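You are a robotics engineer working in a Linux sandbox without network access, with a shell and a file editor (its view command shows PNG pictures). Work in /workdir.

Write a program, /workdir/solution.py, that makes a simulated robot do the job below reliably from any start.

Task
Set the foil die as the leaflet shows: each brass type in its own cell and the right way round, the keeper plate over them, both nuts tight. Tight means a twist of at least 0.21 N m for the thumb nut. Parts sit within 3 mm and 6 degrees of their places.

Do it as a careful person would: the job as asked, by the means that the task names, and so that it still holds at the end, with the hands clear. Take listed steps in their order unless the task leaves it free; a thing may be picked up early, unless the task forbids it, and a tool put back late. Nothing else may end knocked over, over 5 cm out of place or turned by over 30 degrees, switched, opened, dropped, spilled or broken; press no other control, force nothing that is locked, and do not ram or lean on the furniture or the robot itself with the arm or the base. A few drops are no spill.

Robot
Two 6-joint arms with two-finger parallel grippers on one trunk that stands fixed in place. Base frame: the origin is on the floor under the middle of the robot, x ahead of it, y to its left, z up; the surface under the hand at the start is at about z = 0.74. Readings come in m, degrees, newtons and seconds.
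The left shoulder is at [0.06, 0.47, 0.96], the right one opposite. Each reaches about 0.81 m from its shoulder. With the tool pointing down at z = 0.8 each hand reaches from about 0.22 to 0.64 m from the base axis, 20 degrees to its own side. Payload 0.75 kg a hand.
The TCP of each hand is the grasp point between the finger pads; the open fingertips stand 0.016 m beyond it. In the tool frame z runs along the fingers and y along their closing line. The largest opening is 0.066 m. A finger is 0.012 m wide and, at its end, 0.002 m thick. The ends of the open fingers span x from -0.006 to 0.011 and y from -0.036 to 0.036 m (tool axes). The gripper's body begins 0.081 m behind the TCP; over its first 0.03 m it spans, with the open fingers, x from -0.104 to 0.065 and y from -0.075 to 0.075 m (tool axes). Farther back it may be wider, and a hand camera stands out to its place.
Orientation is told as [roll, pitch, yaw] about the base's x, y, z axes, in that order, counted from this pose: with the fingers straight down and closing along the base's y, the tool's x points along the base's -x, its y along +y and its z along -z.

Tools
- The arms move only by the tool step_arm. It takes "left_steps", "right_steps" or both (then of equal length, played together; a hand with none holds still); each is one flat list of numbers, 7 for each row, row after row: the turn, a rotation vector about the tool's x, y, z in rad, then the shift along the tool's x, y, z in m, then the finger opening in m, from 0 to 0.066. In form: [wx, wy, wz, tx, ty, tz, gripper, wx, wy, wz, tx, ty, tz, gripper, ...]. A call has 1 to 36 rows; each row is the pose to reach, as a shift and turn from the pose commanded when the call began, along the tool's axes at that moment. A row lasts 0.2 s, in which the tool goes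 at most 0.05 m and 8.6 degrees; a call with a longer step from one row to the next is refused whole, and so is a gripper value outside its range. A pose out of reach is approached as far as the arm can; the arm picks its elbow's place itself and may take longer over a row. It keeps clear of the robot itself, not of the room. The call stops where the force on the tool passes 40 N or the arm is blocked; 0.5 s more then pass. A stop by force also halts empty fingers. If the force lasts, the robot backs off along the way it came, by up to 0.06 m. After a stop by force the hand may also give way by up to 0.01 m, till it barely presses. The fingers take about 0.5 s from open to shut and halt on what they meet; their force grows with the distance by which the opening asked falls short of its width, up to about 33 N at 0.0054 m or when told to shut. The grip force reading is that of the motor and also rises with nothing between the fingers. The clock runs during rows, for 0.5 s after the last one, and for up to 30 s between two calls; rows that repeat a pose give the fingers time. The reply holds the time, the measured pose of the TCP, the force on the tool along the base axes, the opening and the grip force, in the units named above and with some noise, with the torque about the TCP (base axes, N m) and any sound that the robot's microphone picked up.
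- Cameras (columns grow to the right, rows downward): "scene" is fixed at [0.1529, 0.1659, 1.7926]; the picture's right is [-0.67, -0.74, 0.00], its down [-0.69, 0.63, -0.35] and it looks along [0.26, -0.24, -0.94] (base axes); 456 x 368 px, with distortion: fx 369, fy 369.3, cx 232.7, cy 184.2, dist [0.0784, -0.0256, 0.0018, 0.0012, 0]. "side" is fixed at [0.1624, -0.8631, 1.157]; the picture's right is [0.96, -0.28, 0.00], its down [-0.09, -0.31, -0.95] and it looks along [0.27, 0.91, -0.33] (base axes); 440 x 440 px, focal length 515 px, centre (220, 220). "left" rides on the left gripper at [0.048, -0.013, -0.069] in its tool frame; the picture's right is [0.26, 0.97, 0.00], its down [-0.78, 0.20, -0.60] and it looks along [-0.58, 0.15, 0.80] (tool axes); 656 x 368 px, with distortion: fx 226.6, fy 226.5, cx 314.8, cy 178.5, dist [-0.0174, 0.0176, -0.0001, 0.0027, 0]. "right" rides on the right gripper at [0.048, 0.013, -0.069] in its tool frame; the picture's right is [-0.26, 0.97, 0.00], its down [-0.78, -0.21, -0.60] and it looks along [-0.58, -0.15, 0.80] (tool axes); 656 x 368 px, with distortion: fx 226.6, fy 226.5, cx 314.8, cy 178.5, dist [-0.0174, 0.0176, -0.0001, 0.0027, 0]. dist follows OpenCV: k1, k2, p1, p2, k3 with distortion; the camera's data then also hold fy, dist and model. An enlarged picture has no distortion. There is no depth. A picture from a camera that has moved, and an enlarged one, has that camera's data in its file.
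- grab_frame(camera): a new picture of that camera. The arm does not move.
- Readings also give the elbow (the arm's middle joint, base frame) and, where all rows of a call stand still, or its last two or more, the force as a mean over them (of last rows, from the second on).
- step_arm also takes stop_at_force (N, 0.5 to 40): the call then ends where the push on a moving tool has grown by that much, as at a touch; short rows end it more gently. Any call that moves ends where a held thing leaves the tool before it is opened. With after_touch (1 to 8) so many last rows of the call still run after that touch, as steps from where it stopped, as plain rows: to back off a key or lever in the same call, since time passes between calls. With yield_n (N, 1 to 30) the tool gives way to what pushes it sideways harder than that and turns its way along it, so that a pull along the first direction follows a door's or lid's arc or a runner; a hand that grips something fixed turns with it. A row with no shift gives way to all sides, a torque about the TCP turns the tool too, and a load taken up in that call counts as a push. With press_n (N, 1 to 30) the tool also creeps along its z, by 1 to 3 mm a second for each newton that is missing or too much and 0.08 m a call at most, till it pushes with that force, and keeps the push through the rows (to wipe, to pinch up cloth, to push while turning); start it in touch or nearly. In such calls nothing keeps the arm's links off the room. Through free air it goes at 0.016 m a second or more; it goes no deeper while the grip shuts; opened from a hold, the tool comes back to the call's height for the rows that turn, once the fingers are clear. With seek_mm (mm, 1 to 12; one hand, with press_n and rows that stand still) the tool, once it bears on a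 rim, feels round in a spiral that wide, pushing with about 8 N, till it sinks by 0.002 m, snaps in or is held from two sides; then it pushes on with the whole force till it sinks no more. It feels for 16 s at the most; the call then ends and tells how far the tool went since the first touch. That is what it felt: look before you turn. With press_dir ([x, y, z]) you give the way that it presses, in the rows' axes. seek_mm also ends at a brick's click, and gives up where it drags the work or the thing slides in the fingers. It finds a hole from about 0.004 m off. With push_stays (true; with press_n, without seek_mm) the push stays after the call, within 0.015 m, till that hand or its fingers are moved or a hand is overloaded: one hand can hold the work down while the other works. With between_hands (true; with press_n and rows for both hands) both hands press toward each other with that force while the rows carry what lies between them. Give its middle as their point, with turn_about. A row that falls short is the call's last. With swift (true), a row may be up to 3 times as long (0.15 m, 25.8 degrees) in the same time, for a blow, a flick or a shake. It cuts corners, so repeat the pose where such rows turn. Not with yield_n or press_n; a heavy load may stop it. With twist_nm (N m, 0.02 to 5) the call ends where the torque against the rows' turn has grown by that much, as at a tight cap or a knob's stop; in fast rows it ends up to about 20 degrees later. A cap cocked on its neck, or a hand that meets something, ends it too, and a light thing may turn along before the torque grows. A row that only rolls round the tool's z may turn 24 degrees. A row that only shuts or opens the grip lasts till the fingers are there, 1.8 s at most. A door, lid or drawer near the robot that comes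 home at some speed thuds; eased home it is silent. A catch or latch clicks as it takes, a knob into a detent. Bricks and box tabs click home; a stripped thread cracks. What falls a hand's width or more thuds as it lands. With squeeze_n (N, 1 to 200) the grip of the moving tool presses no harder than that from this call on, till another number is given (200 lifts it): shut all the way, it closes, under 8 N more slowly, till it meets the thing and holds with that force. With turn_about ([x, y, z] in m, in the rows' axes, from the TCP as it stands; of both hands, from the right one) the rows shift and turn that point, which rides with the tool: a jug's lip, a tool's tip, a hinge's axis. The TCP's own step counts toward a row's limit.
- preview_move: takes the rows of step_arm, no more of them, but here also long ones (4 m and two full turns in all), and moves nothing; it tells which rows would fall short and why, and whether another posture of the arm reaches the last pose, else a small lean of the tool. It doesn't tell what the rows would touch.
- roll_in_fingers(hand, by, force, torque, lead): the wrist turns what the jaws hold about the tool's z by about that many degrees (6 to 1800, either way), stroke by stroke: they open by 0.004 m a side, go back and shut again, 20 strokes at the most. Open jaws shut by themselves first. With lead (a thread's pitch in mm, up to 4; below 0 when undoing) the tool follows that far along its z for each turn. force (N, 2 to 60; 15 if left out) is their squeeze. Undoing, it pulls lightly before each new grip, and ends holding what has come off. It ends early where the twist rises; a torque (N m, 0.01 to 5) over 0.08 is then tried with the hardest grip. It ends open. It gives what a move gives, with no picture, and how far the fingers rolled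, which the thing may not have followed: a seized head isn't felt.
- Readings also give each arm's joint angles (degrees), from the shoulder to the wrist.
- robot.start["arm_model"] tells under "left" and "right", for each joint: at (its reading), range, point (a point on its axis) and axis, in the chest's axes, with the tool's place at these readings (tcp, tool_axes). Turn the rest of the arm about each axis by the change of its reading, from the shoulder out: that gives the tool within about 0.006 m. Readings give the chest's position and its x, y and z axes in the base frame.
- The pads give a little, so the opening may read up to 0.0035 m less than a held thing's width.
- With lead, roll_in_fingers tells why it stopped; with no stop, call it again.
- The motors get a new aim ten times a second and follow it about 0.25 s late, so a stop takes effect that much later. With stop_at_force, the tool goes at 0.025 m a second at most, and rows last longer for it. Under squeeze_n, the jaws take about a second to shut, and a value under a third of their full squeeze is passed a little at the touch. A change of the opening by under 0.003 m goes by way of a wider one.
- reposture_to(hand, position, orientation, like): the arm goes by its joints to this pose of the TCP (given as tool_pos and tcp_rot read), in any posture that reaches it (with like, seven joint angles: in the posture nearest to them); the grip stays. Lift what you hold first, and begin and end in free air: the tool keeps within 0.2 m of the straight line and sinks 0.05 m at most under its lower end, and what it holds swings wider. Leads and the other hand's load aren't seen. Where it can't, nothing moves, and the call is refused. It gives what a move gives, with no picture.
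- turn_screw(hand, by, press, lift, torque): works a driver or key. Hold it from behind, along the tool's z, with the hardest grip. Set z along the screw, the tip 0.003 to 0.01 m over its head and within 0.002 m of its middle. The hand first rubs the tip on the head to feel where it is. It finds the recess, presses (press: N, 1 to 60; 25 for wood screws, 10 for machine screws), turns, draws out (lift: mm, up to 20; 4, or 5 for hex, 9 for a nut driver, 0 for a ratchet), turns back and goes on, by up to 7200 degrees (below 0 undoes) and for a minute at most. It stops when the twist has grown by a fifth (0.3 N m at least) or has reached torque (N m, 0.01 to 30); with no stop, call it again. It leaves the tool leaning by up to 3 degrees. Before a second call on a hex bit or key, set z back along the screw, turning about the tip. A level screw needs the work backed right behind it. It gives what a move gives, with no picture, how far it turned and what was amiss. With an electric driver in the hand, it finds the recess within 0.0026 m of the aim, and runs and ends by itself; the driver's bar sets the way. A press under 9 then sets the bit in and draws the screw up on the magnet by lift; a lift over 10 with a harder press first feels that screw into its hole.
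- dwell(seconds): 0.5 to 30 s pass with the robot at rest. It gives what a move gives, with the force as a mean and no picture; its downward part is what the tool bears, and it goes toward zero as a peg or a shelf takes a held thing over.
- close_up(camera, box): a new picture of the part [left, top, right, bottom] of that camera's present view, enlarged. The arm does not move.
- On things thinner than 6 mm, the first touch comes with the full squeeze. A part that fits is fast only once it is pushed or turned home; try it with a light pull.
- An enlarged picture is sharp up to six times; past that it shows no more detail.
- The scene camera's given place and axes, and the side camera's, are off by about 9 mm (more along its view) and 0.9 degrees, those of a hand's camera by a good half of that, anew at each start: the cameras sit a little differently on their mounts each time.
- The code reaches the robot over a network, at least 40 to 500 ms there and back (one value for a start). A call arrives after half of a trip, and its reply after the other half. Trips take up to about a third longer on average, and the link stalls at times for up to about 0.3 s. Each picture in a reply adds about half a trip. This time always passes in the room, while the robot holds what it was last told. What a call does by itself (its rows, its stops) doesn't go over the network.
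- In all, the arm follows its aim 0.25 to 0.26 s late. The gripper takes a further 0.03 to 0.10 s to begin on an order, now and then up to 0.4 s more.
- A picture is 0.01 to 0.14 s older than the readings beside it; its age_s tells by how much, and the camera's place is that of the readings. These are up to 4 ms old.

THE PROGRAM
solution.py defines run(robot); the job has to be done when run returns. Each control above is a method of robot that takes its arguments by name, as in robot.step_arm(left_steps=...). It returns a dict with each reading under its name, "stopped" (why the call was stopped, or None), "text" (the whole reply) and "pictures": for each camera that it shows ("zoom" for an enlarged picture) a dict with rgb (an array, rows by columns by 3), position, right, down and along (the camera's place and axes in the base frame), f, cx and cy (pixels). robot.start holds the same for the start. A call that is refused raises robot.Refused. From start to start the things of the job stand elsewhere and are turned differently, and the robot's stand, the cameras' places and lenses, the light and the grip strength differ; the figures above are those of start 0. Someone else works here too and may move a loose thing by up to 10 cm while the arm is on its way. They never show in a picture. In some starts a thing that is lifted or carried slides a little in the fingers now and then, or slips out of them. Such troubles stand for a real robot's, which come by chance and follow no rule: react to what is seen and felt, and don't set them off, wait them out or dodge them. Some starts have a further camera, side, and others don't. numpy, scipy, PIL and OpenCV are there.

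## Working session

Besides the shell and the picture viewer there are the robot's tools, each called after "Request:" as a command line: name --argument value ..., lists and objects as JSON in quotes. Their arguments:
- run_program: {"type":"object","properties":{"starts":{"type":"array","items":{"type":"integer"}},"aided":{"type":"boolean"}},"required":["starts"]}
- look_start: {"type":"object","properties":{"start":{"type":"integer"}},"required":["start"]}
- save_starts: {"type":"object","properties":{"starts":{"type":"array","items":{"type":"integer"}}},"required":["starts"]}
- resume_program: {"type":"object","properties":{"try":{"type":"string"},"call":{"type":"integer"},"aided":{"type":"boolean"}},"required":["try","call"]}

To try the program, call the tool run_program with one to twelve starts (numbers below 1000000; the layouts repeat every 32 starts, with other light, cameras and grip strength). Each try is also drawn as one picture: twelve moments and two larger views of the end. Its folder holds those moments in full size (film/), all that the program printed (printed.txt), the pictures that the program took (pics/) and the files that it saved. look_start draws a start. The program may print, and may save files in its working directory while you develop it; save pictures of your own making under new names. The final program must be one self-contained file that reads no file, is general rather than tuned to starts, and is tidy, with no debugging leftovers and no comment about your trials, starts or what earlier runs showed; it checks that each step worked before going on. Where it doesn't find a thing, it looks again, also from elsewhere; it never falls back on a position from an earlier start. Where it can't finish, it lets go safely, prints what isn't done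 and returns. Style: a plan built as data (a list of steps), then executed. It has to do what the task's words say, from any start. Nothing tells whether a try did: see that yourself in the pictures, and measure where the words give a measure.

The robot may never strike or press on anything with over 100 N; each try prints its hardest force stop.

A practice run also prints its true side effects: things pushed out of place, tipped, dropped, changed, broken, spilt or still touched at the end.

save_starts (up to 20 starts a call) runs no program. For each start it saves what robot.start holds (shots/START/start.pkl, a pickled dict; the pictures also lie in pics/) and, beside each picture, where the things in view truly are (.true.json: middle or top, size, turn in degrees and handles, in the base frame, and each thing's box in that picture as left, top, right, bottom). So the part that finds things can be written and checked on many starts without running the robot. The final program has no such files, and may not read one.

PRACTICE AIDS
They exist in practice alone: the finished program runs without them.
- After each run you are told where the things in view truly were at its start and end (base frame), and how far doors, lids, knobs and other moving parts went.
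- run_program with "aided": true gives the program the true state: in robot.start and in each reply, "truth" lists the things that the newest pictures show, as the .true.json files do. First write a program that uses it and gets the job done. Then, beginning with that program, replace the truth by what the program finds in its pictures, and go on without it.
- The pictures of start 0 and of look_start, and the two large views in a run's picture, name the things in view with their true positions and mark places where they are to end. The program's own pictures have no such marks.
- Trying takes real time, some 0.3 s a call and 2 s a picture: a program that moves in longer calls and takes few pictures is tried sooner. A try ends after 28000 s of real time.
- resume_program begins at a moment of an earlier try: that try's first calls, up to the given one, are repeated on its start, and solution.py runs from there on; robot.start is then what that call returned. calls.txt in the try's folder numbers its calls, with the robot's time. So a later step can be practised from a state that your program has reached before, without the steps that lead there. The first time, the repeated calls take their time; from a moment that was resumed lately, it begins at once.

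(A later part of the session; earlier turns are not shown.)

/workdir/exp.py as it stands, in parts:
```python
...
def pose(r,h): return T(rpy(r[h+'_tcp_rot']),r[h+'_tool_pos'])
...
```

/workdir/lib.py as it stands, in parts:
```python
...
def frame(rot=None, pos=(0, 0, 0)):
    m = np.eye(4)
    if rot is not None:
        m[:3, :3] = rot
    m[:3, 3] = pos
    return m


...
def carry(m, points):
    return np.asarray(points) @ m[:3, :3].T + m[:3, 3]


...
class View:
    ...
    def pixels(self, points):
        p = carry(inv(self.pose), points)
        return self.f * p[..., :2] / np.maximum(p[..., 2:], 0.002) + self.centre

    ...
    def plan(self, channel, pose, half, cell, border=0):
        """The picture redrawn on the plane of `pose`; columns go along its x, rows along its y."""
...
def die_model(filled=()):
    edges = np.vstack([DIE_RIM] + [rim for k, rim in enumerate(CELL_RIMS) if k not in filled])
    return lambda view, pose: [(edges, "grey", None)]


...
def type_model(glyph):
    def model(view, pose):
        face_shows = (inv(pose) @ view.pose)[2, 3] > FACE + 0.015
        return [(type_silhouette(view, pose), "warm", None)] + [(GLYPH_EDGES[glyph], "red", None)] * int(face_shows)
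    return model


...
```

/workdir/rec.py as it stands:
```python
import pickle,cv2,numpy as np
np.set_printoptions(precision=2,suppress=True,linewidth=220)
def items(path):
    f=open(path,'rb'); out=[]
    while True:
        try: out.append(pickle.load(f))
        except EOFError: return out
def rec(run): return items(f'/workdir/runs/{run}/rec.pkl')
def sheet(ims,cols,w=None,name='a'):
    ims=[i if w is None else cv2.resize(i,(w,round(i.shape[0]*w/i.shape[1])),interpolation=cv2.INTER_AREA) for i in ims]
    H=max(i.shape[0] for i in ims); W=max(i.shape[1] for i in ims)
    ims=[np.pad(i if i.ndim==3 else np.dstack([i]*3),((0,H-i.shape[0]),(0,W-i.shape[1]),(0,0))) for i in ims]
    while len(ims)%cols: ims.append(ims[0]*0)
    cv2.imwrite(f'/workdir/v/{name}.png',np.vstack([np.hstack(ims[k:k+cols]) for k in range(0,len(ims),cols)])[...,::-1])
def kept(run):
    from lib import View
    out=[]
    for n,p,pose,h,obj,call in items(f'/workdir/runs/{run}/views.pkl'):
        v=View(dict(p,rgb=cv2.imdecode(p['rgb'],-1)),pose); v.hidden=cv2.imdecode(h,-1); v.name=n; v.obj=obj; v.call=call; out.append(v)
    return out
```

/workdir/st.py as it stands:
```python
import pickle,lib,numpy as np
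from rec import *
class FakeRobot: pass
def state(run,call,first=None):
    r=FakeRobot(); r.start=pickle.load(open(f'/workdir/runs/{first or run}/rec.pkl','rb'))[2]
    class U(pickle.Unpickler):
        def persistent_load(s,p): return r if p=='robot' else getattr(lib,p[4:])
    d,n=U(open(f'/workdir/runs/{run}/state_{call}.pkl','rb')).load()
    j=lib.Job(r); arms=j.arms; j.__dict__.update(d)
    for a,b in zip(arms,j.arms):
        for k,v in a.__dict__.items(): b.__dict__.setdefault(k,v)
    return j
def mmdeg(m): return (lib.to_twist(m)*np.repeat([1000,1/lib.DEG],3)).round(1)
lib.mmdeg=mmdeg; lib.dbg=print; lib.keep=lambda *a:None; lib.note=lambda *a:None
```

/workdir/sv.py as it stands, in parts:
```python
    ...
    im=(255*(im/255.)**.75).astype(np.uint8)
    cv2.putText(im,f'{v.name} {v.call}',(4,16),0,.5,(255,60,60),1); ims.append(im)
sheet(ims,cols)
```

```bash
cd /workdir; for s in 42 43 44 45 46; do echo == $s; grep -v "^spot\|^die\|^refind\|^at grip\|^gripped" runs/031_start$s/log.txt | grep "TROUBLE\|STOPPED\|^set\|drop\|skip\|real time\|sound\|{" | cut -c1-200; done; grep -B25 TROUBLE runs/031_start45/log.txt | head -50 | cut -c1-200
```

```text
== 42
set 10
TROUBLE the R is not where it was
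drop R [507.87 -11.75 814.64]
drop o [503.11  46.   810.1 ]
drop N [ 468.19 -141.15  809.19]
drop diamond [553.79 -46.39 802.28]
drop nut [667.49  97.23 793.31]
drop nut [ 580.9  -297.76  795.12]
== call 359 dropped t 931.3 real 593
{'name': 'letter r type', 'centre': [0.5, -0.04, 0.785], 'size': [0.016, 0.03, 0.027], 'yaw': -160.0, 'tilt': 90, 'foot_top_z': [0.777, 0.793]}
{'name': 'diamond type', 'centre': [0.55, -0.006, 0.748], 'size': [0.016, 0.03, 0.027], 'yaw': 131.0, 'tilt': 90, 'foot_top_z': [0.74, 0.756]}
{'name': 'letter n type', 'centre': [0.519, -0.164, 0.766], 'size': [0.016, 0.03, 0.027], 'yaw': 18.0, 'tilt': 90, 'foot_top_z': [0.758, 0.774]}
{'name': 'letter o type', 'centre': [0.505, 0.074, 0.766], 'size': [0.016, 0.03, 0.027], 'yaw': 145.0, 'tilt': 90, 'foot_top_z': [0.758, 0.774]}
{'name': 'thumb nut', 'centre': [0.665, 0.079, 0.753], 'size': [0.028, 0.028, 0.02], 'yaw': -120.0, 'tilt': 46, 'foot_top_z': [0.733, 0.773]}
{'name': 'thumb nut', 'centre': [0.616, -0.246, 0.75], 'size': [0.028, 0.028, 0.02], 'yaw': -164.0, 'tilt': 180, 'foot_top_z': [0.74, 0.76]}
real time 698 calls 403
== 43
set 4
TROUBLE the R is not where it was
drop K [515.59 -42.18 813.98]
drop S [448.31  37.67 811.13]
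drop A [ 477.03 -136.58  810.26]
skip C
drop R [457.54 -45.2  807.43]
drop diamond [557.29 139.56 792.2 ]
drop 8 [ 446.65 -382.37  796.01]
drop o [485.96 203.92 793.18]
drop N [ 571.31 -258.51  792.85]
drop nut [676.42 114.8  790.68]
drop nut [ 593.64 -347.85  796.05]
== call 305 dropped t 689.0 real 414
{'name': 'letter r type', 'centre': [0.424, 0.002, 0.766], 'size': [0.016, 0.03, 0.027], 'yaw': -103.0, 'tilt': 90, 'foot_top_z': [0.758, 0.774]}
{'name': 'letter a type', 'centre': [0.44, -0.106, 0.766], 'size': [0.016, 0.03, 0.027], 'yaw': -83.0, 'tilt': 90, 'foot_top_z': [0.758, 0.774]}
{'name': 'letter s type', 'centre': [0.383, 0.06, 0.748], 'size': [0.016, 0.03, 0.027], 'yaw': -50.0, 'tilt': 90, 'foot_top_z': [0.74, 0.756]}
{'name': 'letter k type', 'centre': [0.568, 0.049, 0.748], 'size': [0.016, 0.03, 0.027], 'yaw': 173.0, 'tilt': 90, 'foot_top_z': [0.74, 0.756]}
{'name': 'letter n type', 'centre': [0.586, -0.297, 0.754], 'size': [0.016, 0.03, 0.027], 'yaw': 29.0, 'tilt': 180, 'foot_top_z': [0.74, 0.767]}
{'name': 'letter o type', 'centre': [0.463, 0.176, 0.753], 'size': [0.016, 0.03, 0.027], 'yaw': -131.0, 'tilt': 103, 'foot_top_z': [0.736, 0.771]}
{'name': 'figure eight type', 'centre': [0.421, -0.326, 0.748], 'size': [0.016, 0.03, 0.027], 'yaw': -11.0, 'tilt': 90, 'foot_top_z': [0.74, 0.756]}
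{'name': 'diamond type', 'centre': [0.526, 0.182, 0.748], 'size': [0.016, 0.03, 0.027], 'yaw': 135.0, 'tilt': 90, 'foot_top_z': [0.74, 0.756]}
{'name': 'thumb nut', 'centre': [0.7, 0.082, 0.754], 'size': [0.028, 0.028, 0.02], 'yaw': -49.0, 'tilt': 90, 'foot_top_z': [0.739, 0.769]}
{'name': 'thumb nut', 'centre': [0.602, -0.368, 0.754], 'size': [0.028, 0.028, 0.02], 'yaw': 42.0, 'tilt': 90, 'foot_top_z': [0.736, 0.773]}
real time 569 calls 387
== 44
set 4
  #99 STOPPED step_arm stopped in row 8 (left hand): the held thing left the tool; the commanded pose is now the measured one
TROUBLE the left arm was stopped
  #177 STOPPED step_arm stopped in row 10 (right hand): the held thing left the tool; the commanded pose is now the measured one
TROUBLE the right arm was stopped
drop S [469.   -29.96 809.67]
drop A [ 454.06 -204.27  812.09]
drop C [560.34 -78.75 804.74]
drop I [ 452.6  -106.44  815.12]
drop diamond [607.19 120.61 791.45]
drop 8 [ 632.59 -400.1   796.74]
drop o [509.15 110.31 790.65]
drop N [ 506.22 -328.    794.6 ]
drop nut [624.22 178.24 795.72]
drop nut [ 674.01 -358.2   790.53]
== call 288 dropped t 662.9 real 402
{'name': 'letter r type', 'centre': [0.506, -0.15, 0.764], 'size': [0.016, 0.03, 0.027], 'yaw': -90.0, 'tilt': 0, 'foot_top_z': [0.75, 0.777]}
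{'name': 'letter i type', 'centre': [0.467, -0.139, 0.766], 'size': [0.016, 0.03, 0.027], 'yaw': 132.0, 'tilt': 90, 'foot_top_z': [0.758, 0.774]}
{'name': 'letter m type', 'centre': [0.506, -0.11, 0.764], 'size': [0.016, 0.03, 0.027], 'yaw': -90.0, 'tilt': 0, 'foot_top_z': [0.75, 0.777]}
{'name': 'letter c type', 'centre': [0.567, -0.062, 0.753], 'size': [0.016, 0.03, 0.027], 'yaw': -113.0, 'tilt': 103, 'foot_top_z': [0.736, 0.771]}
{'name': 'letter a type', 'centre': [0.389, -0.267, 0.753], 'size': [0.016, 0.03, 0.027], 'yaw': 100.0, 'tilt': 103, 'foot_top_z': [0.736, 0.771]}
{'name': 'letter s type', 'centre': [0.471, -0.081, 0.772], 'size': [0.016, 0.03, 0.027], 'yaw': -161.0, 'tilt': 103, 'foot_top_z': [0.754, 0.789]}
{'name': 'letter k type', 'centre': [0.344, -0.182, 0.748], 'size': [0.016, 0.03, 0.027], 'yaw': 81.0, 'tilt': 90, 'foot_top_z': [0.74, 0.756]}
{'name': 'diamond type', 'centre': [0.413, 0.136, 0.754], 'size': [0.016, 0.03, 0.027], 'yaw': -70.0, 'tilt': 0, 'foot_top_z': [0.74, 0.767]}
{'name': 'letter n type', 'centre': [0.46, -0.299, 0.753], 'size': [0.016, 0.03, 0.027], 'yaw': -40.0, 'tilt': 103, 'foot_top_z': [0.736, 0.771]}
{'name': 'letter o type', 'centre': [0.551, 0.149, 0.753], 'size': [0.016, 0.03, 0.027], 'yaw': -42.0, 'tilt': 103, 'foot_top_z': [0.736, 0.771]}
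{'name': 'figure eight type', 'centre': [0.604, -0.409, 0.748], 'size': [0.016, 0.03, 0.027], 'yaw': -98.0, 'tilt': 90, 'foot_top_z': [0.74, 0.756]}
{'name': 'diamond type', 'centre': [0.685, 0.103, 0.753], 'size': [0.016, 0.03, 0.027], 'yaw': -146.0, 'tilt': 103, 'foot_top_z': [0.736, 0.771]}
{'name': 'thumb nut', 'centre': [0.653, 0.225, 0.75], 'size': [0.028, 0.028, 0.02], 'yaw': -25.0, 'tilt': 180, 'foot_top_z': [0.74, 0.76]}
{'name': 'thumb nut', 'centre': [0.674, -0.39, 0.75], 'size': [0.028, 0.028, 0.02], 'yaw': 153.0, 'tilt': 180, 'foot_top_z': [0.74, 0.76]}
real time 612 calls 393
== 45
set 10
TROUBLE the I is not where it was
TROUBLE does not go in
    except Trouble as t: dbg('TROUBLE',t); job.recover()
real time 249 calls 179
== 46
set 4
  #96 STOPPED step_arm stopped in row 8 (left hand): the held thing left the tool; the commanded pose is now the measured one
TROUBLE the left arm was stopped
  #153 STOPPED step_arm stopped in row 9 (right hand): the held thing left the tool; the commanded pose is now the measured one
TROUBLE the right arm was stopped
drop K [ 519.34 -116.74  811.3 ]
drop S [459.85 -16.32 809.22]
drop A [ 507.4  -207.99  812.22]
drop C [570.18 -54.6  810.08]
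drop diamond [ 466.26 -112.92  811.19]
drop 8 [ 512.06 -405.52  798.15]
drop o [461.84 107.68 795.57]
drop N [ 540.82 -313.94  796.47]
drop diamond [637.85 121.81 788.26]
drop nut [569.77 110.42 798.11]
drop nut [ 696.98 -298.06  795.02]
== call 287 dropped t 748.5 real 439
{'name': 'letter b type', 'centre': [0.448, -0.308, 0.748], 'size': [0.016, 0.03, 0.027], 'yaw': -37.0, 'tilt': 90, 'foot_top_z': [0.74, 0.756]}
{'name': 'letter r type', 'centre': [0.506, -0.15, 0.764], 'size': [0.016, 0.03, 0.027], 'yaw': -90.0, 'tilt': 0, 'foot_top_z': [0.75, 0.777]}
{'name': 'letter i type', 'centre': [0.598, 0.186, 0.748], 'size': [0.016, 0.03, 0.027], 'yaw': -169.0, 'tilt': 90, 'foot_top_z': [0.74, 0.756]}
{'name': 'letter m type', 'centre': [0.506, -0.109, 0.764], 'size': [0.016, 0.03, 0.027], 'yaw': -90.0, 'tilt': 7, 'foot_top_z': [0.75, 0.779]}
{'name': 'letter c type', 'centre': [0.555, -0.043, 0.754], 'size': [0.016, 0.03, 0.027], 'yaw': -171.0, 'tilt': 0, 'foot_top_z': [0.74, 0.767]}
{'name': 'letter a type', 'centre': [0.502, -0.191, 0.772], 'size': [0.016, 0.03, 0.027], 'yaw': 26.0, 'tilt': 0, 'foot_top_z': [0.758, 0.786]}
{'name': 'letter s type', 'centre': [0.441, 0.002, 0.772], 'size': [0.016, 0.03, 0.027], 'yaw': 47.0, 'tilt': 103, 'foot_top_z': [0.754, 0.789]}
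{'name': 'letter k type', 'centre': [0.508, -0.128, 0.768], 'size': [0.016, 0.03, 0.027], 'yaw': 90.0, 'tilt': 102, 'foot_top_z': [0.749, 0.788]}
{'name': 'diamond type', 'centre': [0.475, -0.146, 0.766], 'size': [0.016, 0.03, 0.027], 'yaw': 105.0, 'tilt': 90, 'foot_top_z': [0.758, 0.774]}
{'name': 'letter n type', 'centre': [0.486, -0.3, 0.753], 'size': [0.016, 0.03, 0.027], 'yaw': -58.0, 'tilt': 103, 'foot_top_z': [0.736, 0.771]}
{'name': 'letter o type', 'centre': [0.473, 0.072, 0.748], 'size': [0.016, 0.03, 0.027], 'yaw': -96.0, 'tilt': 90, 'foot_top_z': [0.74, 0.756]}
{'name': 'figure eight type', 'centre': [0.526, -0.448, 0.748], 'size': [0.016, 0.03, 0.027], 'yaw': 144.0, 'tilt': 90, 'foot_top_z': [0.74, 0.756]}
{'name': 'diamond type', 'centre': [0.658, 0.149, 0.753], 'size': [0.016, 0.03, 0.027], 'yaw': -67.0, 'tilt': 103, 'foot_top_z': [0.736, 0.771]}
{'name': 'thumb nut', 'centre': [0.604, 0.121, 0.75], 'size': [0.028, 0.028, 0.02], 'yaw': -69.0, 'tilt': 180, 'foot_top_z': [0.74, 0.76]}
{'name': 'thumb nut', 'centre': [0.685, -0.286, 0.75], 'size': [0.028, 0.028, 0.02], 'yaw': 84.0, 'tilt': 0, 'foot_top_z': [0.74, 0.76]}
real time 663 calls 398
die right 328 0.64 [-0.4  0.9  1.1 -0.2 -0.  -0. ]
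die right 341 0.67 [-0.1 -0.4 -0.6  0.5 -0.2  0.2]
die right 363 0.75 [-0.4  0.2  0.2  0.2  1.   0.2]
die right 333 0.72 [ 0.5 -0.  -1.   0.1 -1.  -0.1]
die right 320 0.71 [ 0.3  0.1  0.  -0.   0.8  0.1]
die right 343 0.7 [ 0.2  0.1  0.1  0.7 -0.2  0.1]
die right 346 0.68 [ 0.   0.2  0.1  0.1  0.2 -0. ]
die right 339 0.72 [ 1.1 -0.3 -0.9  0.2 -0.6  0. ]
misfit [1.08 1.3  1.94 1.54 2.75 1.97 2.63 2.12 0.73 2.5 ] [10.1   0.94  0.39  0.14  0.15  0.28  0.49  0.3  -0.33 -0.76 -0.53 -0.95  4.97 -1.12 -2.39 -0.15  0.01 -0.09]
MOVE M right lean 0 0.022 [ 0.26 -0.28] None
refind M 0.39 0 0.0 [   5.1    0.4    0.    -0.    -0.  -130. ]
refind M 0.95 176 0.77 [-20.6  -4.7   1.3  -0.2   0.1  -0.5]
at grip [-0.2  0.6  0.2  0.1  0.   0.1]
gripped 0.021 33.0
hold M 0.9 148 0.77 [ 0.2  0.8  0.5  0.1 -0.1 -0.2] 0.021
die 185 0.68 [ 0.1 -0.4  0.3 -0.  -0.1  0. ]
entry [-0.5  0.6 10.2  6.8 -3.6 -0.4]
entry [ 2.1  0.6 13.   6.9 -4.1 -0.1]
down  [ 0.8  1.6  6.7  7.1 -3.7 -0.2] [2.1, 2.0, 10.9]
slide [-0.2  0.7  6.6  7.1 -4.5 -0. ] [8.1, 7.5, -5.7]
home  [-0.1  0.6 -0.3 -0.1 -0.2  0.2] [-14.4, -10.9, 4.1]
seated M 0.99 143 0.58 [ 0.  -0.2 -0.1 -0.2  0.2  0.3]
MOVE I left lean 12 0.022 [0.53 0.52] (array([ 0.3 , -0.04]), 0)
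refind I 0.67 15 0.09 [ 9.6  9.6  0.1  0.  -0.  -0.1]
refind I 0.74 17 0.11 [ 9.6 10.   0.4 -0.   0.   1.8]
TROUBLE the I is not where it was
--
refind B 0.4 27 0.13 [ -8.4 -14.2   0.4   0.    0.    4.3]
refind B 0.95 139 0.72 [-16.1 -14.9   0.7  -0.4  -0.1   0.2]
at grip [ 0.2  0.3  0.  -0.1  0.2 -0.2]
gripped 0.021 32.8
hold B 0.86 115 0.72 [ 0.6  0.2 -0.  -0.2 -0.3 -0.1] 0.021
die 89 0.6 [-0.2 -0.5  0.6  0.   0.  -0.1]
entry [ 0.9  1.5 12.5  6.9 -3.9 -0.3]
entry [ 0.9  1.5 12.5  6.9 -3.9 -0.3]
down  [ 0.3  0.9  9.3  6.8 -3.9 -0.2] [-5.1, -2.8, 5.8]
slide [ 0.9  1.2  9.4  7.4 -4.5 -0.5] [9.1, 6.9, 5.0]
home  [ 3.   1.5  7.6  0.4 -0.9  0.1] [-11.9, -7.6, 10.4]
hold B 0.86 108 0.68 [ 0.2 -0.1  0.2 -0.1 -0.  -0. ] 0.021
die 101 0.63 [-0.2 -0.4  0.7  0.  -0.  -0. ]
entry [ 2.1 -0.7 12.6  6.8 -3.9 -0.2]
entry [ 1.2  0.4 12.3  6.9 -4.  -0.1]
down  [ 2.3  2.5  9.4  7.4 -4.1 -0.4] [-3.0, -1.8, 7.3]
slide [ 2.5  2.1  9.5  7.5 -4.8 -0.5] [9.3, 7.4, 4.8]
home  [ 3.3  1.4  7.6  0.4 -0.6  0.1] [-10.4, -7.3, 10.0]
hold B 0.86 113 0.72 [ 0.   0.1 -0.1 -0.1  0.2 -0.1] 0.021
die 94 0.6 [-0.1 -0.1  0.6  0.1  0.  -0.1]
entry [ 1.4  0.9 12.9  7.  -4.1 -0.4]
entry [ 1.4  0.9 12.9  7.  -4.1 -0.4]
down  [ 2.   3.   9.6  7.5 -4.2 -0.4] [-4.6, -3.5, 7.3]
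```

```bash
cd /workdir && grep -A60 "TROUBLE the I" runs/031_start45/log.txt | grep -v "^spot" | head -70 | cut -c1-200; python3 - <<'E'
from lib import *
from rec import *
V=kept('031_start45')[-9:]
ims=[]
for v in V:
    im=(255*(v.rgb/255.)**.75).astype(np.uint8).copy()
    if v.obj is not None:
        E=np.vstack([e for e,_,_ in (die_model() if v.name=='die' else type_model(v.name.split()[1]))(v,v.obj)]) if v.name!='recover' else np.zeros((0,3))
        for u in v.pixels(carry(v.obj,E[:,:3])): cv2.circle(im,tuple(np.round(u).astype(int).tolist()),1,(255,0,0),-1)
    cv2.putText(im,f'{v.name} {v.call}',(4,16),0,.5,(255,60,60),1); ims.append(im)
sheet(ims[-6:],2,800)
E
```

```text
TROUBLE the I is not where it was
find keeper 253 0.79 [625.6 -75.8 760.6  -0.6   0.1   6.4]
MOVE R left lean 12 0.022 [0.52 0.1 ] (array([ 0.3 , -0.04]), -100)
refind R 0.98 157 0.77 [ 0.   0.7 -0.5 -0.  -0.  -0.4]
at grip [ 1.8  1.1  2.   0.3 -0.2 -0.1]
gripped 0.021 33.1
hold R 0.93 112 0.66 [ 1.  -0.4  0.2 -0.1  0.4  0.1] 0.021
put [ 0.9  0.   0.2  0.1 -0.2  0.1]
MOVE R right lean 0 0.022 [ 0.3  -0.04] None
refind R 0.5 17 0.09 [-13.8  -5.3  -0.6   0.    0.1 162. ]
refind R 0.96 145 0.76 [-20.4  -3.7   0.8   0.1  -0.1   0. ]
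at grip [-0.7  0.6 -0.   0.   0.1 -0.1]
gripped 0.021 32.6
hold R 0.85 111 0.71 [-0.3 -0.2  0.5 -0.2 -0.1  0. ] 0.021
die 126 0.57 [-0.2 -0.3  0.6 -0.1  0.  -0. ]
entry [ 0.4  0.7 11.9  6.9 -3.7 -0.1]
entry [ 0.4  0.7 11.9  6.9 -3.7 -0.1]
down  [ 1.   1.2  6.6  7.  -3.9 -0.2] [-0.9, 1.0, 6.1]
slide [-0.3  0.7  5.8  7.3 -4.3 -0.1] [15.3, 10.3, -5.5]
home  [ 0.6  0.5 -0.8 -0.1 -0.3  0.2] [-13.2, -8.5, 4.1]
seated R 0.98 115 0.55 [ 0.6  0.3 -0.2  0.1 -0.1 -0. ]
MOVE B right lean 0 0.022 [ 0.49 -0.31] None
refind B 0.4 27 0.13 [ -8.4 -14.2   0.4   0.    0.    4.3]
refind B 0.95 139 0.72 [-16.1 -14.9   0.7  -0.4  -0.1   0.2]
at grip [ 0.2  0.3  0.  -0.1  0.2 -0.2]
gripped 0.021 32.8
hold B 0.86 115 0.72 [ 0.6  0.2 -0.  -0.2 -0.3 -0.1] 0.021
die 89 0.6 [-0.2 -0.5  0.6  0.   0.  -0.1]
entry [ 0.9  1.5 12.5  6.9 -3.9 -0.3]
entry [ 0.9  1.5 12.5  6.9 -3.9 -0.3]
down  [ 0.3  0.9  9.3  6.8 -3.9 -0.2] [-5.1, -2.8, 5.8]
slide [ 0.9  1.2  9.4  7.4 -4.5 -0.5] [9.1, 6.9, 5.0]
```

View /workdir/v/a.png

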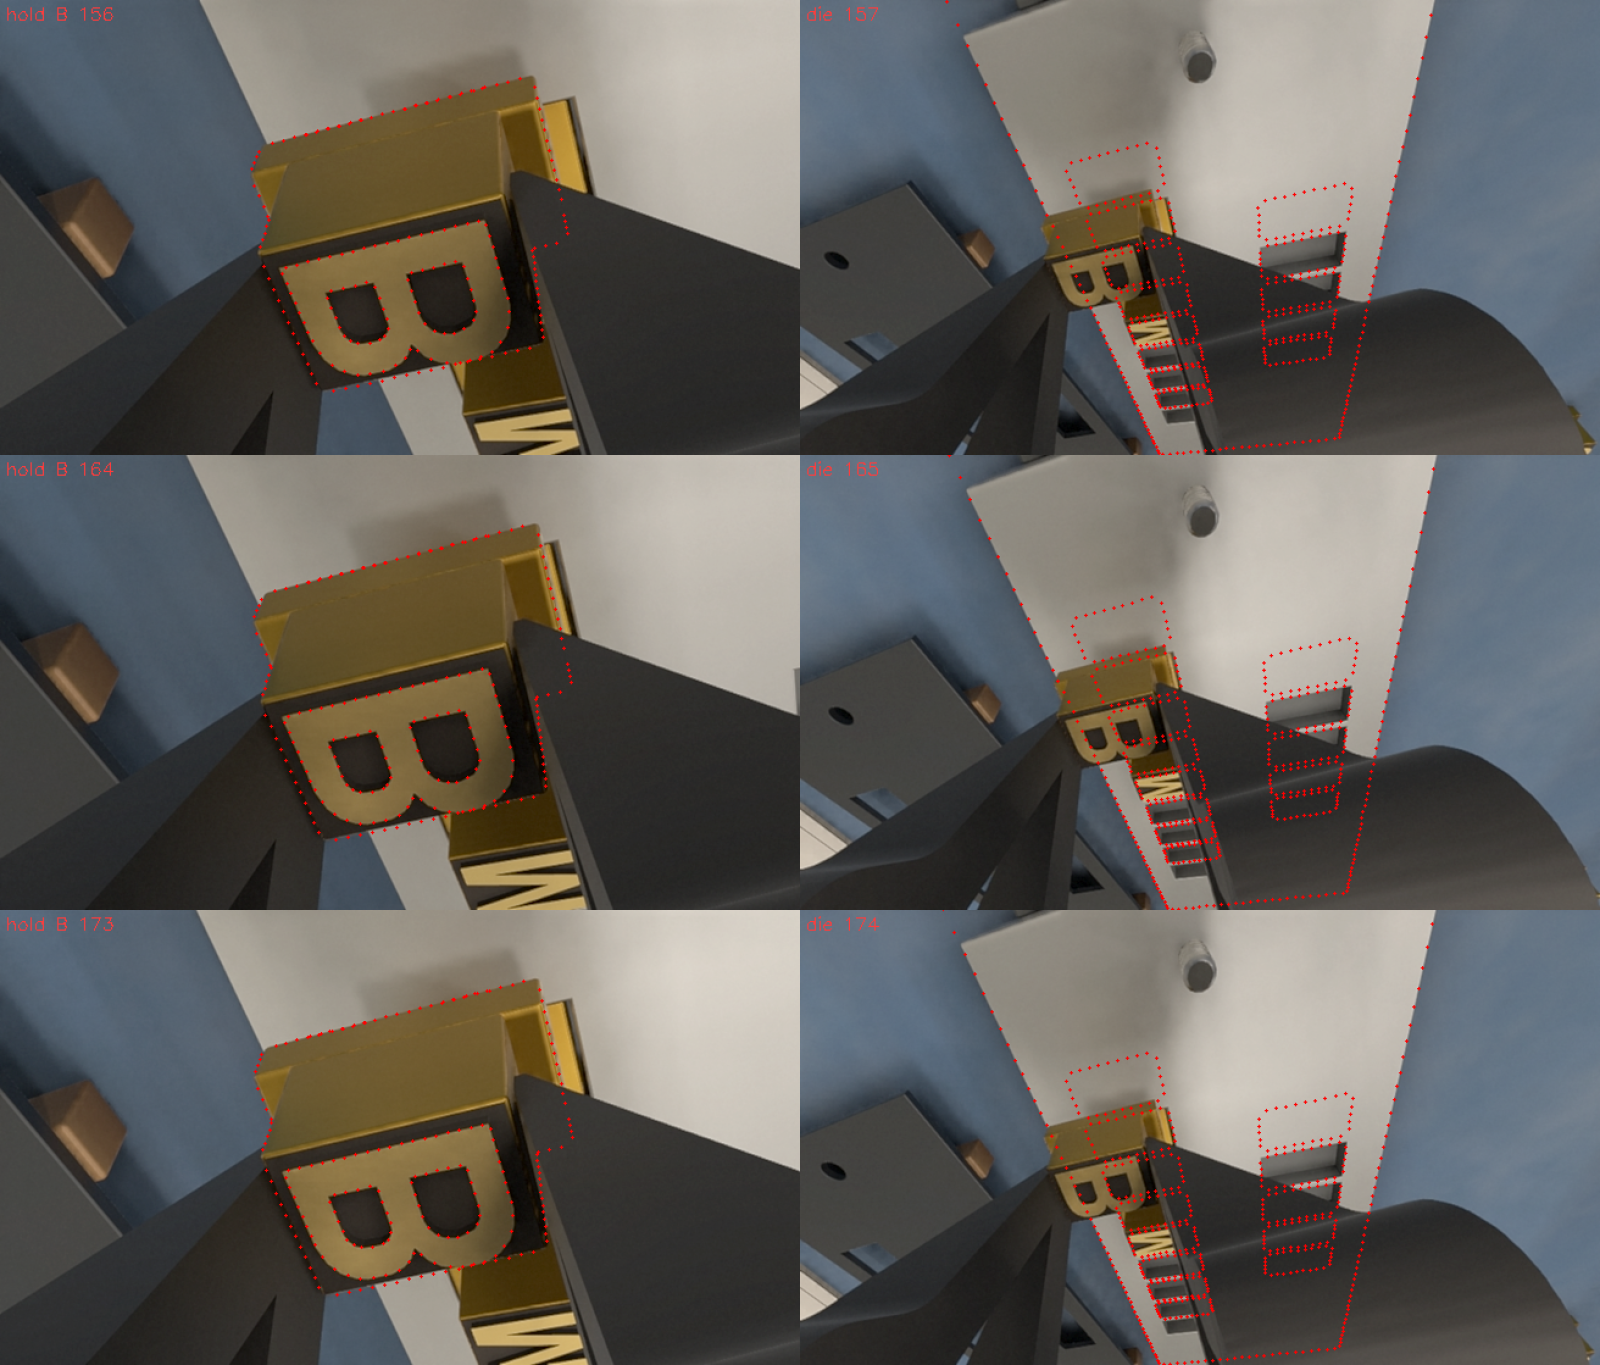

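```bash
cd /workdir && grep -v "^spot" runs/031_start45/log.txt | head -30 | cut -c1-200; python3 - <<'E'
import pickle
print(pickle.load(open('dies.pkl','rb'))[13][:3,3])
from st import *
import glob
for f in sorted(glob.glob('runs/031_start4[2346]/log.txt'))+sorted(glob.glob('runs/024*/log.txt')):
    L=[l for l in open(f) if l.startswith('die left') or l.startswith('die right')]
    print(f,[tuple(l.split()[2:4]) for l in L[:3]],[tuple(l.split()[2:4]) for l in L[10:13]], min(float(l.split()[3]) for l in L))
E
```

```text
set 10
find keeper 248 0.77 [625.7 -75.8 760.6  -0.6   0.1   6.4]
fingers left 58 0.8529411764705882 [ 3.57  3.85  0.39  1.12 -0.17 -0.78]
die left 403 0.81 [-4.7 18.5  3.1 -0.5  1.7  1. ]
die left 458 0.87 [-4.5 -1.5  1.7 -0.7  0.  -0.4]
die left 370 0.74 [ 0.3  2.5 -2.7 -0.3  0.3 -0.1]
die left 436 0.85 [ 0.5  0.3 -0.7 -0.  -0.3  0. ]
die left 336 0.71 [ 0.7 -0.6 -0.6 -0.  -0.4  0. ]
die left 372 0.78 [-0.1  0.3 -0.2  0.1  0.1 -0.1]
die left 438 0.87 [-1.1 -0.2 -0.4  0.1  0.5 -0.1]
die left 395 0.79 [-0.6 -0.5 -0.4 -0.1 -0.3 -0. ]
die left 421 0.85 [-0.2 -0.4 -0.   0.1  0.   0. ]
die left 442 0.89 [ 0.   0.   0.   0.   0.3 -0.1]
misfit [0.88 0.95 1.46 1.02 2.25 1.25 0.86 1.45 0.98 1.33] [  3.61 -20.66  -0.73   0.06   0.32   0.14  -0.24  -0.41   0.29  -0.94  -0.27  -1.54  -3.38  -3.64   0.05  -0.21  -0.15   0.  ]
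fingers right 59 0.8676470588235294 [-4.58  1.64  2.13  0.81  0.07 -1.65]
die right 346 0.7 [-7.3 -7.4 -1.   0.2  1.1 -1.8]
die right 307 0.62 [-3.4 -1.2 -4.2  0.2 -0.3 -0.1]
die right 328 0.64 [-0.4  0.9  1.1 -0.2 -0.  -0. ]
die right 341 0.67 [-0.1 -0.4 -0.6  0.5 -0.2  0.2]
die right 363 0.75 [-0.4  0.2  0.2  0.2  1.   0.2]
die right 333 0.72 [ 0.5 -0.  -1.   0.1 -1.  -0.1]
die right 320 0.71 [ 0.3  0.1  0.  -0.   0.8  0.1]
die right 343 0.7 [ 0.2  0.1  0.1  0.7 -0.2  0.1]
die right 346 0.68 [ 0.   0.2  0.1  0.1  0.2 -0. ]
die right 339 0.72 [ 1.1 -0.3 -0.9  0.2 -0.6  0. ]
misfit [1.08 1.3  1.94 1.54 2.75 1.97 2.63 2.12 0.73 2.5 ] [10.1   0.94  0.39  0.14  0.15  0.28  0.49  0.3  -0.33 -0.76 -0.53 -0.95  4.97 -1.12 -2.39 -0.15  0.01 -0.09]
MOVE M right lean 0 0.022 [ 0.26 -0.28] None
refind M 0.39 0 0.0 [   5.1    0.4    0.    -0.    -0.  -130. ]
refind M 0.95 176 0.77 [-20.6  -4.7   1.3  -0.2   0.1  -0.5]
at grip [-0.2  0.6  0.2  0.1  0.   0.1]
[ 0.474 -0.093  0.756]
runs/031_start42/log.txt [('383', '0.74'), ('417', '0.8'), ('379', '0.75')] [('441', '0.86'), ('390', '0.85'), ('388', '0.86')] 0.74
runs/031_start43/log.txt [('372', '0.73'), ('449', '0.86'), ('404', '0.83')] [('415', '0.81'), ('375', '0.87'), ('443', '0.87')] 0.73
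runs/031_start44/log.txt [('424', '0.86'), ('338', '0.87'), ('416', '0.85')] [('425', '0.82'), ('393', '0.75'), ('427', '0.83')] 0.72
runs/031_start46/log.txt [('436', '0.88'), ('341', '0.77'), ('380', '0.83')] [('452', '0.91'), ('426', '0.87'), ('433', '0.87')] 0.75
runs/024_start100/log.txt [('362', '0.69'), ('387', '0.8'), ('395', '0.84')] [('486', '0.93'), ('463', '0.91'), ('456', '0.88')] 0.69
runs/024_start101/log.txt [('399', '0.81'), ('385', '0.87'), ('395', '0.87')] [('441', '0.86'), ('442', '0.87'), ('399', '0.81')] 0.81
runs/024_start102/log.txt [('379', '0.79'), ('343', '0.81'), ('388', '0.82')] [('410', '0.83'), ('403', '0.8'), ('372', '0.78')] 0.76
runs/024_start103/log.txt [('405', '0.82'), ('415', '0.79'), ('398', '0.8')] [('441', '0.89'), ('422', '0.86'), ('448', '0.89')] 0.78
runs/024_start104/log.txt [('410', '0.81'), ('411', '0.86'), ('348', '0.78')] [('413', '0.81'), ('395', '0.84'), ('436', '0.89')] 0.78
runs/024_start105/log.txt [('461', '0.88'), ('395', '0.8'), ('405', '0.84')] [('422', '0.85'), ('428', '0.86'), ('419', '0.86')] 0.8
runs/024_start98/log.txt [('403', '0.8'), ('369', '0.76'), ('358', '0.83')] [('436', '0.87'), ('443', '0.87'), ('430', '0.84')] 0.76
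runs/024_start99/log.txt [('417', '0.82'), ('385', '0.8'), ('423', '0.88')] [('381', '0.74'), ('364', '0.71'), ('338', '0.72')] 0.66
```

```bash
cd /workdir && grep -v "^spot" runs/024_start99/log.txt | grep "misfit\|MOVE\|refind\|TROUBLE\|entry\|seated\|^die [0-9]" | cut -c1-220 | tail -42
```

```text
seated M 0.98 163 0.67 [-0.6  0.   0.1  0.1  0.   0.1]
MOVE I left lean 12 0.016 [0.64 0.33] (array([0.3, 0. ]), 140)
refind I 0.99 84 0.52 [ 1.1 -0.7  0.5  0.4  0.2  0. ]
MOVE I right lean 22 0.022 [ 0.3 -0. ] None
refind I 0.67 12 0.07 [-9.8 13.5 -0.5 -0.2  0.  -9.1]
refind I 0.99 119 0.75 [-12.2  14.7  -0.1  -0.1  -0.1 179.9]
die 187 0.8 [-0.4 -0.2  0.3 -0.2 -0.   0. ]
entry [-0.5 -0.   9.5  6.6 -3.6 -0.3]
entry [ 0.9  0.9 11.8  6.9 -3.9 -0.3]
seated I 0.99 75 0.46 [ 0.3 -0.2  0.3 -0.1  0.2 -0.3]
MOVE R left lean 0 0.022 [0.42 0.25] (array([0.3, 0. ]), -20)
refind R 0.97 151 0.76 [-0.8 -0.3  0.  -0.1 -0.4  0. ]
MOVE R right lean 22 0.022 [0.3 0. ] None
refind R 0.52 20 0.1 [   3.6  -15.8   -0.8    0.1   -0.1 -119.2]
refind R 0.98 162 0.83 [  6.9 -17.8   0.2   0.1  -0.2  -0. ]
die 203 0.82 [-0.5 -0.2  0.2 -0.2 -0.1 -0. ]
entry [-0.5  0.2 10.5  6.7 -3.8 -0.2]
entry [ 1.6  2.1 13.   7.1 -4.1 -0.1]
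seated R 0.98 100 0.48 [-0.3  0.2 -0.4 -0.   0.  -0.2]
MOVE B right lean 12 0.022 [ 0.36 -0.07] None
refind B 0.5 22 0.11 [11.4 -2.9  0.6 -0.   0.  10. ]
refind B 0.97 148 0.71 [19.5 -2.7 -0.1 -0.  -0.1 -0.4]
die 150 0.72 [-0.6 -0.1  0.4 -0.1 -0.  -0. ]
entry [ 0.5  1.  10.8  6.9 -4.   0.1]
entry [ 1.8  1.8 13.3  7.1 -4.2 -0.6]
seated B 0.98 135 0.64 [ 0.   0.1 -0.1 -0.1 -0.1 -0.2]
MOVE C right lean 12 0.022 [0.27 0.07] (array([0.3, 0. ]), 40)
refind C 0.3 6 0.04 [ 11.7   4.8   0.3   0.1  -0.  138.5]
refind C 0.98 132 0.84 [10.5 17.   1.1  0.3  0.1  0.4]
MOVE C left lean 22 0.022 [0.3 0. ] None
refind C 0.38 0 0.0 [ -0.5 -10.    0.    0.    0.  160. ]
refind C 0.96 111 0.65 [12.6 15.   0.2  0.1  0.  -0. ]
die 162 0.83 [-0.1  0.3  0.8  0.1  0.  -0. ]
entry [ 3.9 -4.7 28.8 -8.1 -4.9  0.3]
entry [ 5.3 -6.  28.8 -8.4 -5.   0.5]
die 166 0.82 [-0.1  0.3  0.5  0.1 -0.  -0.1]
entry [ 4.2 -7.4 28.5 -8.4 -4.6  0.6]
entry [ 4.4 -7.8 28.8 -8.4 -5.   0.4]
die 176 0.81 [ 0.  -0.   0.7  0.1  0.  -0. ]
entry [ 3.  -5.5 27.6 -8.1 -4.5  0.7]
entry [ 4.9 -7.3 28.1 -8.2 -4.9  0.5]
TROUBLE set a type does not go in
```

```bash
cd /workdir && python3 - <<'E'
from lib import *
from rec import *
ims=[]
for r in ('031_start42','031_start46'):
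  V=[v for v in kept(r) if v.name.startswith('round')]
  sel=range(len(V)) if r.endswith('42') else [k for k in range(len(V)) if V[k].obj['centre'][2]>0.76]
  for k in sel:
    v=V[k]; im=(255*(v.rgb/255.)**.75).astype(np.uint8).copy()
    im=cv2.resize(im,(330,186),interpolation=cv2.INTER_AREA)
    cv2.putText(im,f"{v.name[6:]} {v.obj['tilt']}",(4,14),0,.45,(255,60,60),1); ims.append(im)
sheet(ims[:36],6)
E
```

```text
(no output)
```

View /workdir/v/a.png

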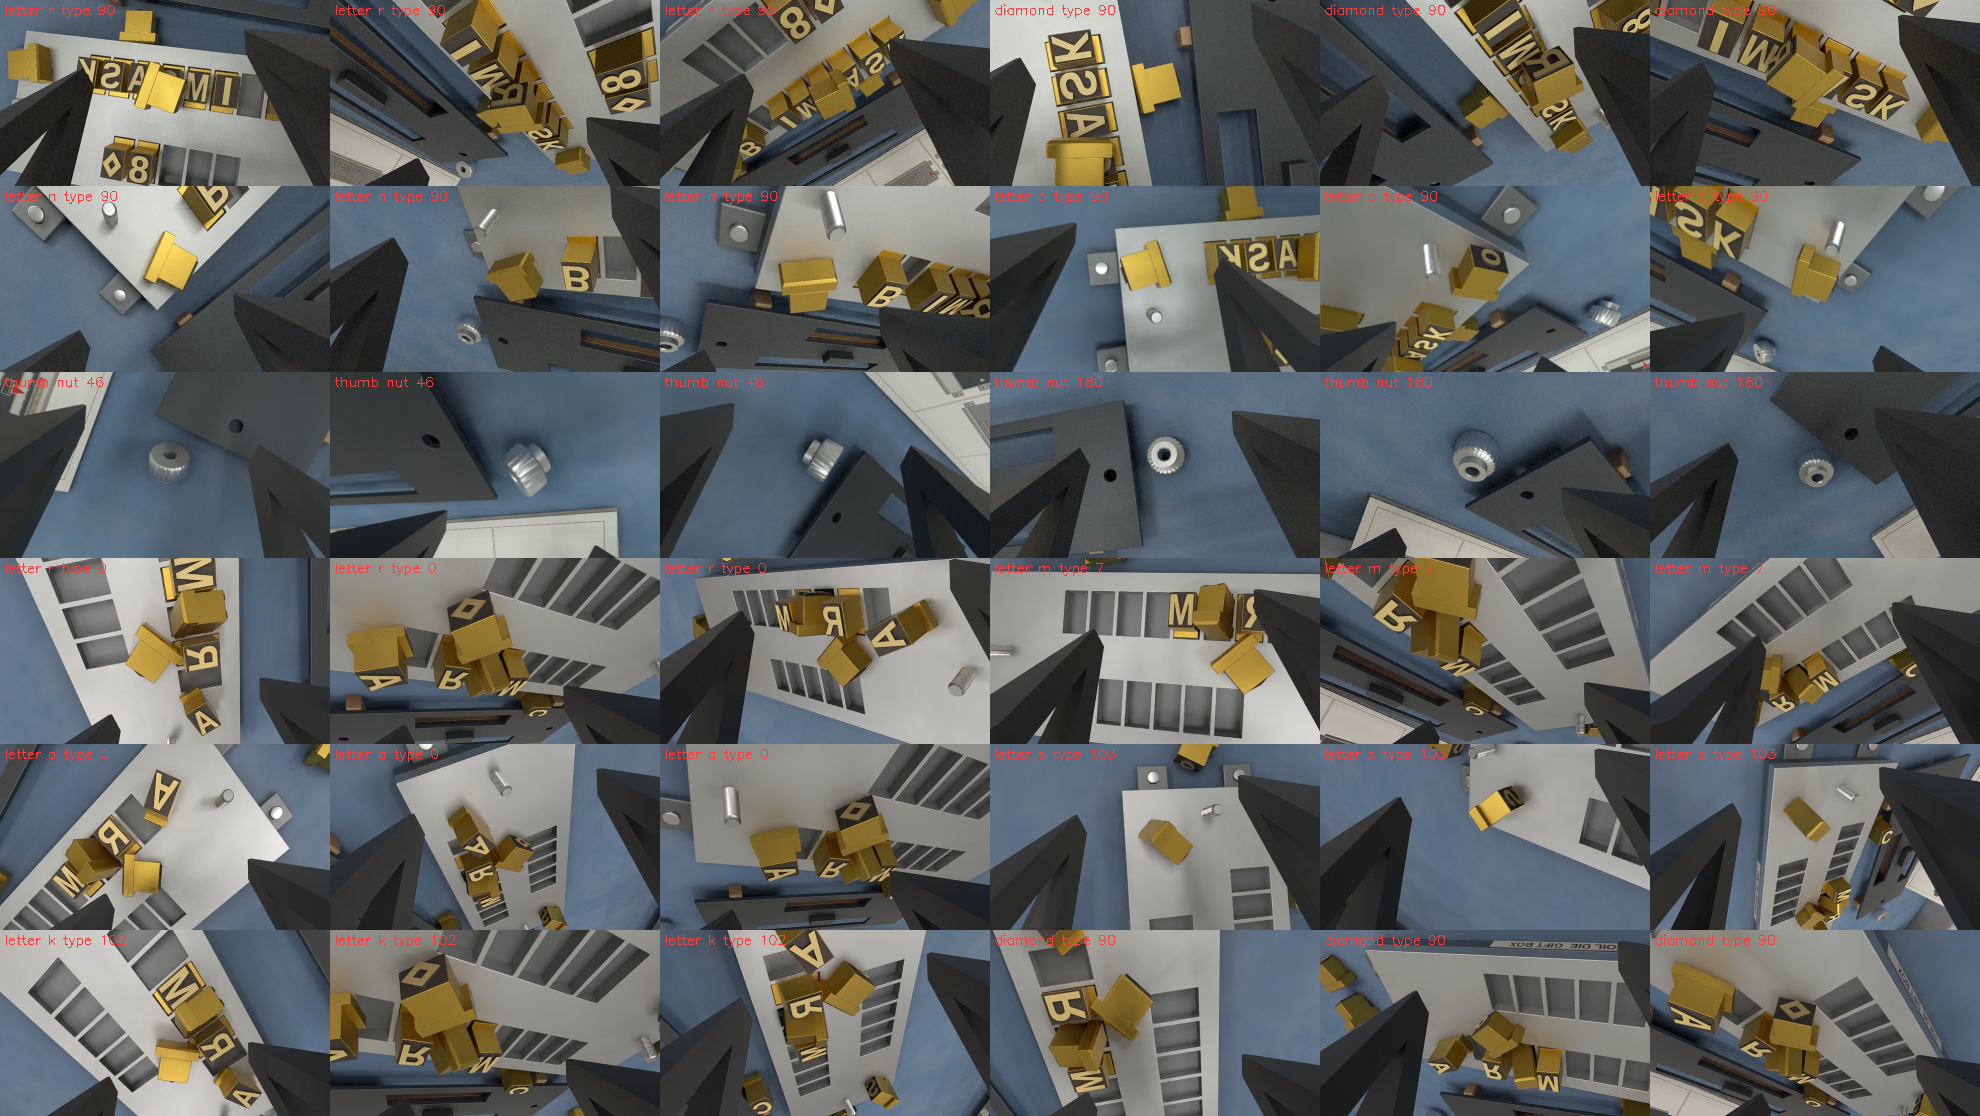

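```bash
cd /workdir && python3 - <<'E'
from lib import *
from rec import *
ims=[]
for r in ('031_start42','031_start43','031_start44'):
  for v in kept(r):
    if v.name.startswith('round thumb'):
        c=np.array(v.obj['centre']); 
        P=frame(v.pose[:3,:3],c); z=c-v.pose[:3,3]; z/=norm(z); x=np.cross(v.pose[:3,1],z); x/=norm(x); P=frame(np.column_stack([x,np.cross(z,x),z]),c)
        im=np.dstack([v.plan(ch,P,(0.03,0.03),0.0002) for ch in ('red','grey','blue')]).clip(0,255).astype(np.uint8).copy()
        cv2.putText(im,f"{v.obj['tilt']}",(4,14),0,.45,(255,60,60),1); ims.append(im)
sheet(ims,6)
E
```

```text
(no output)
```

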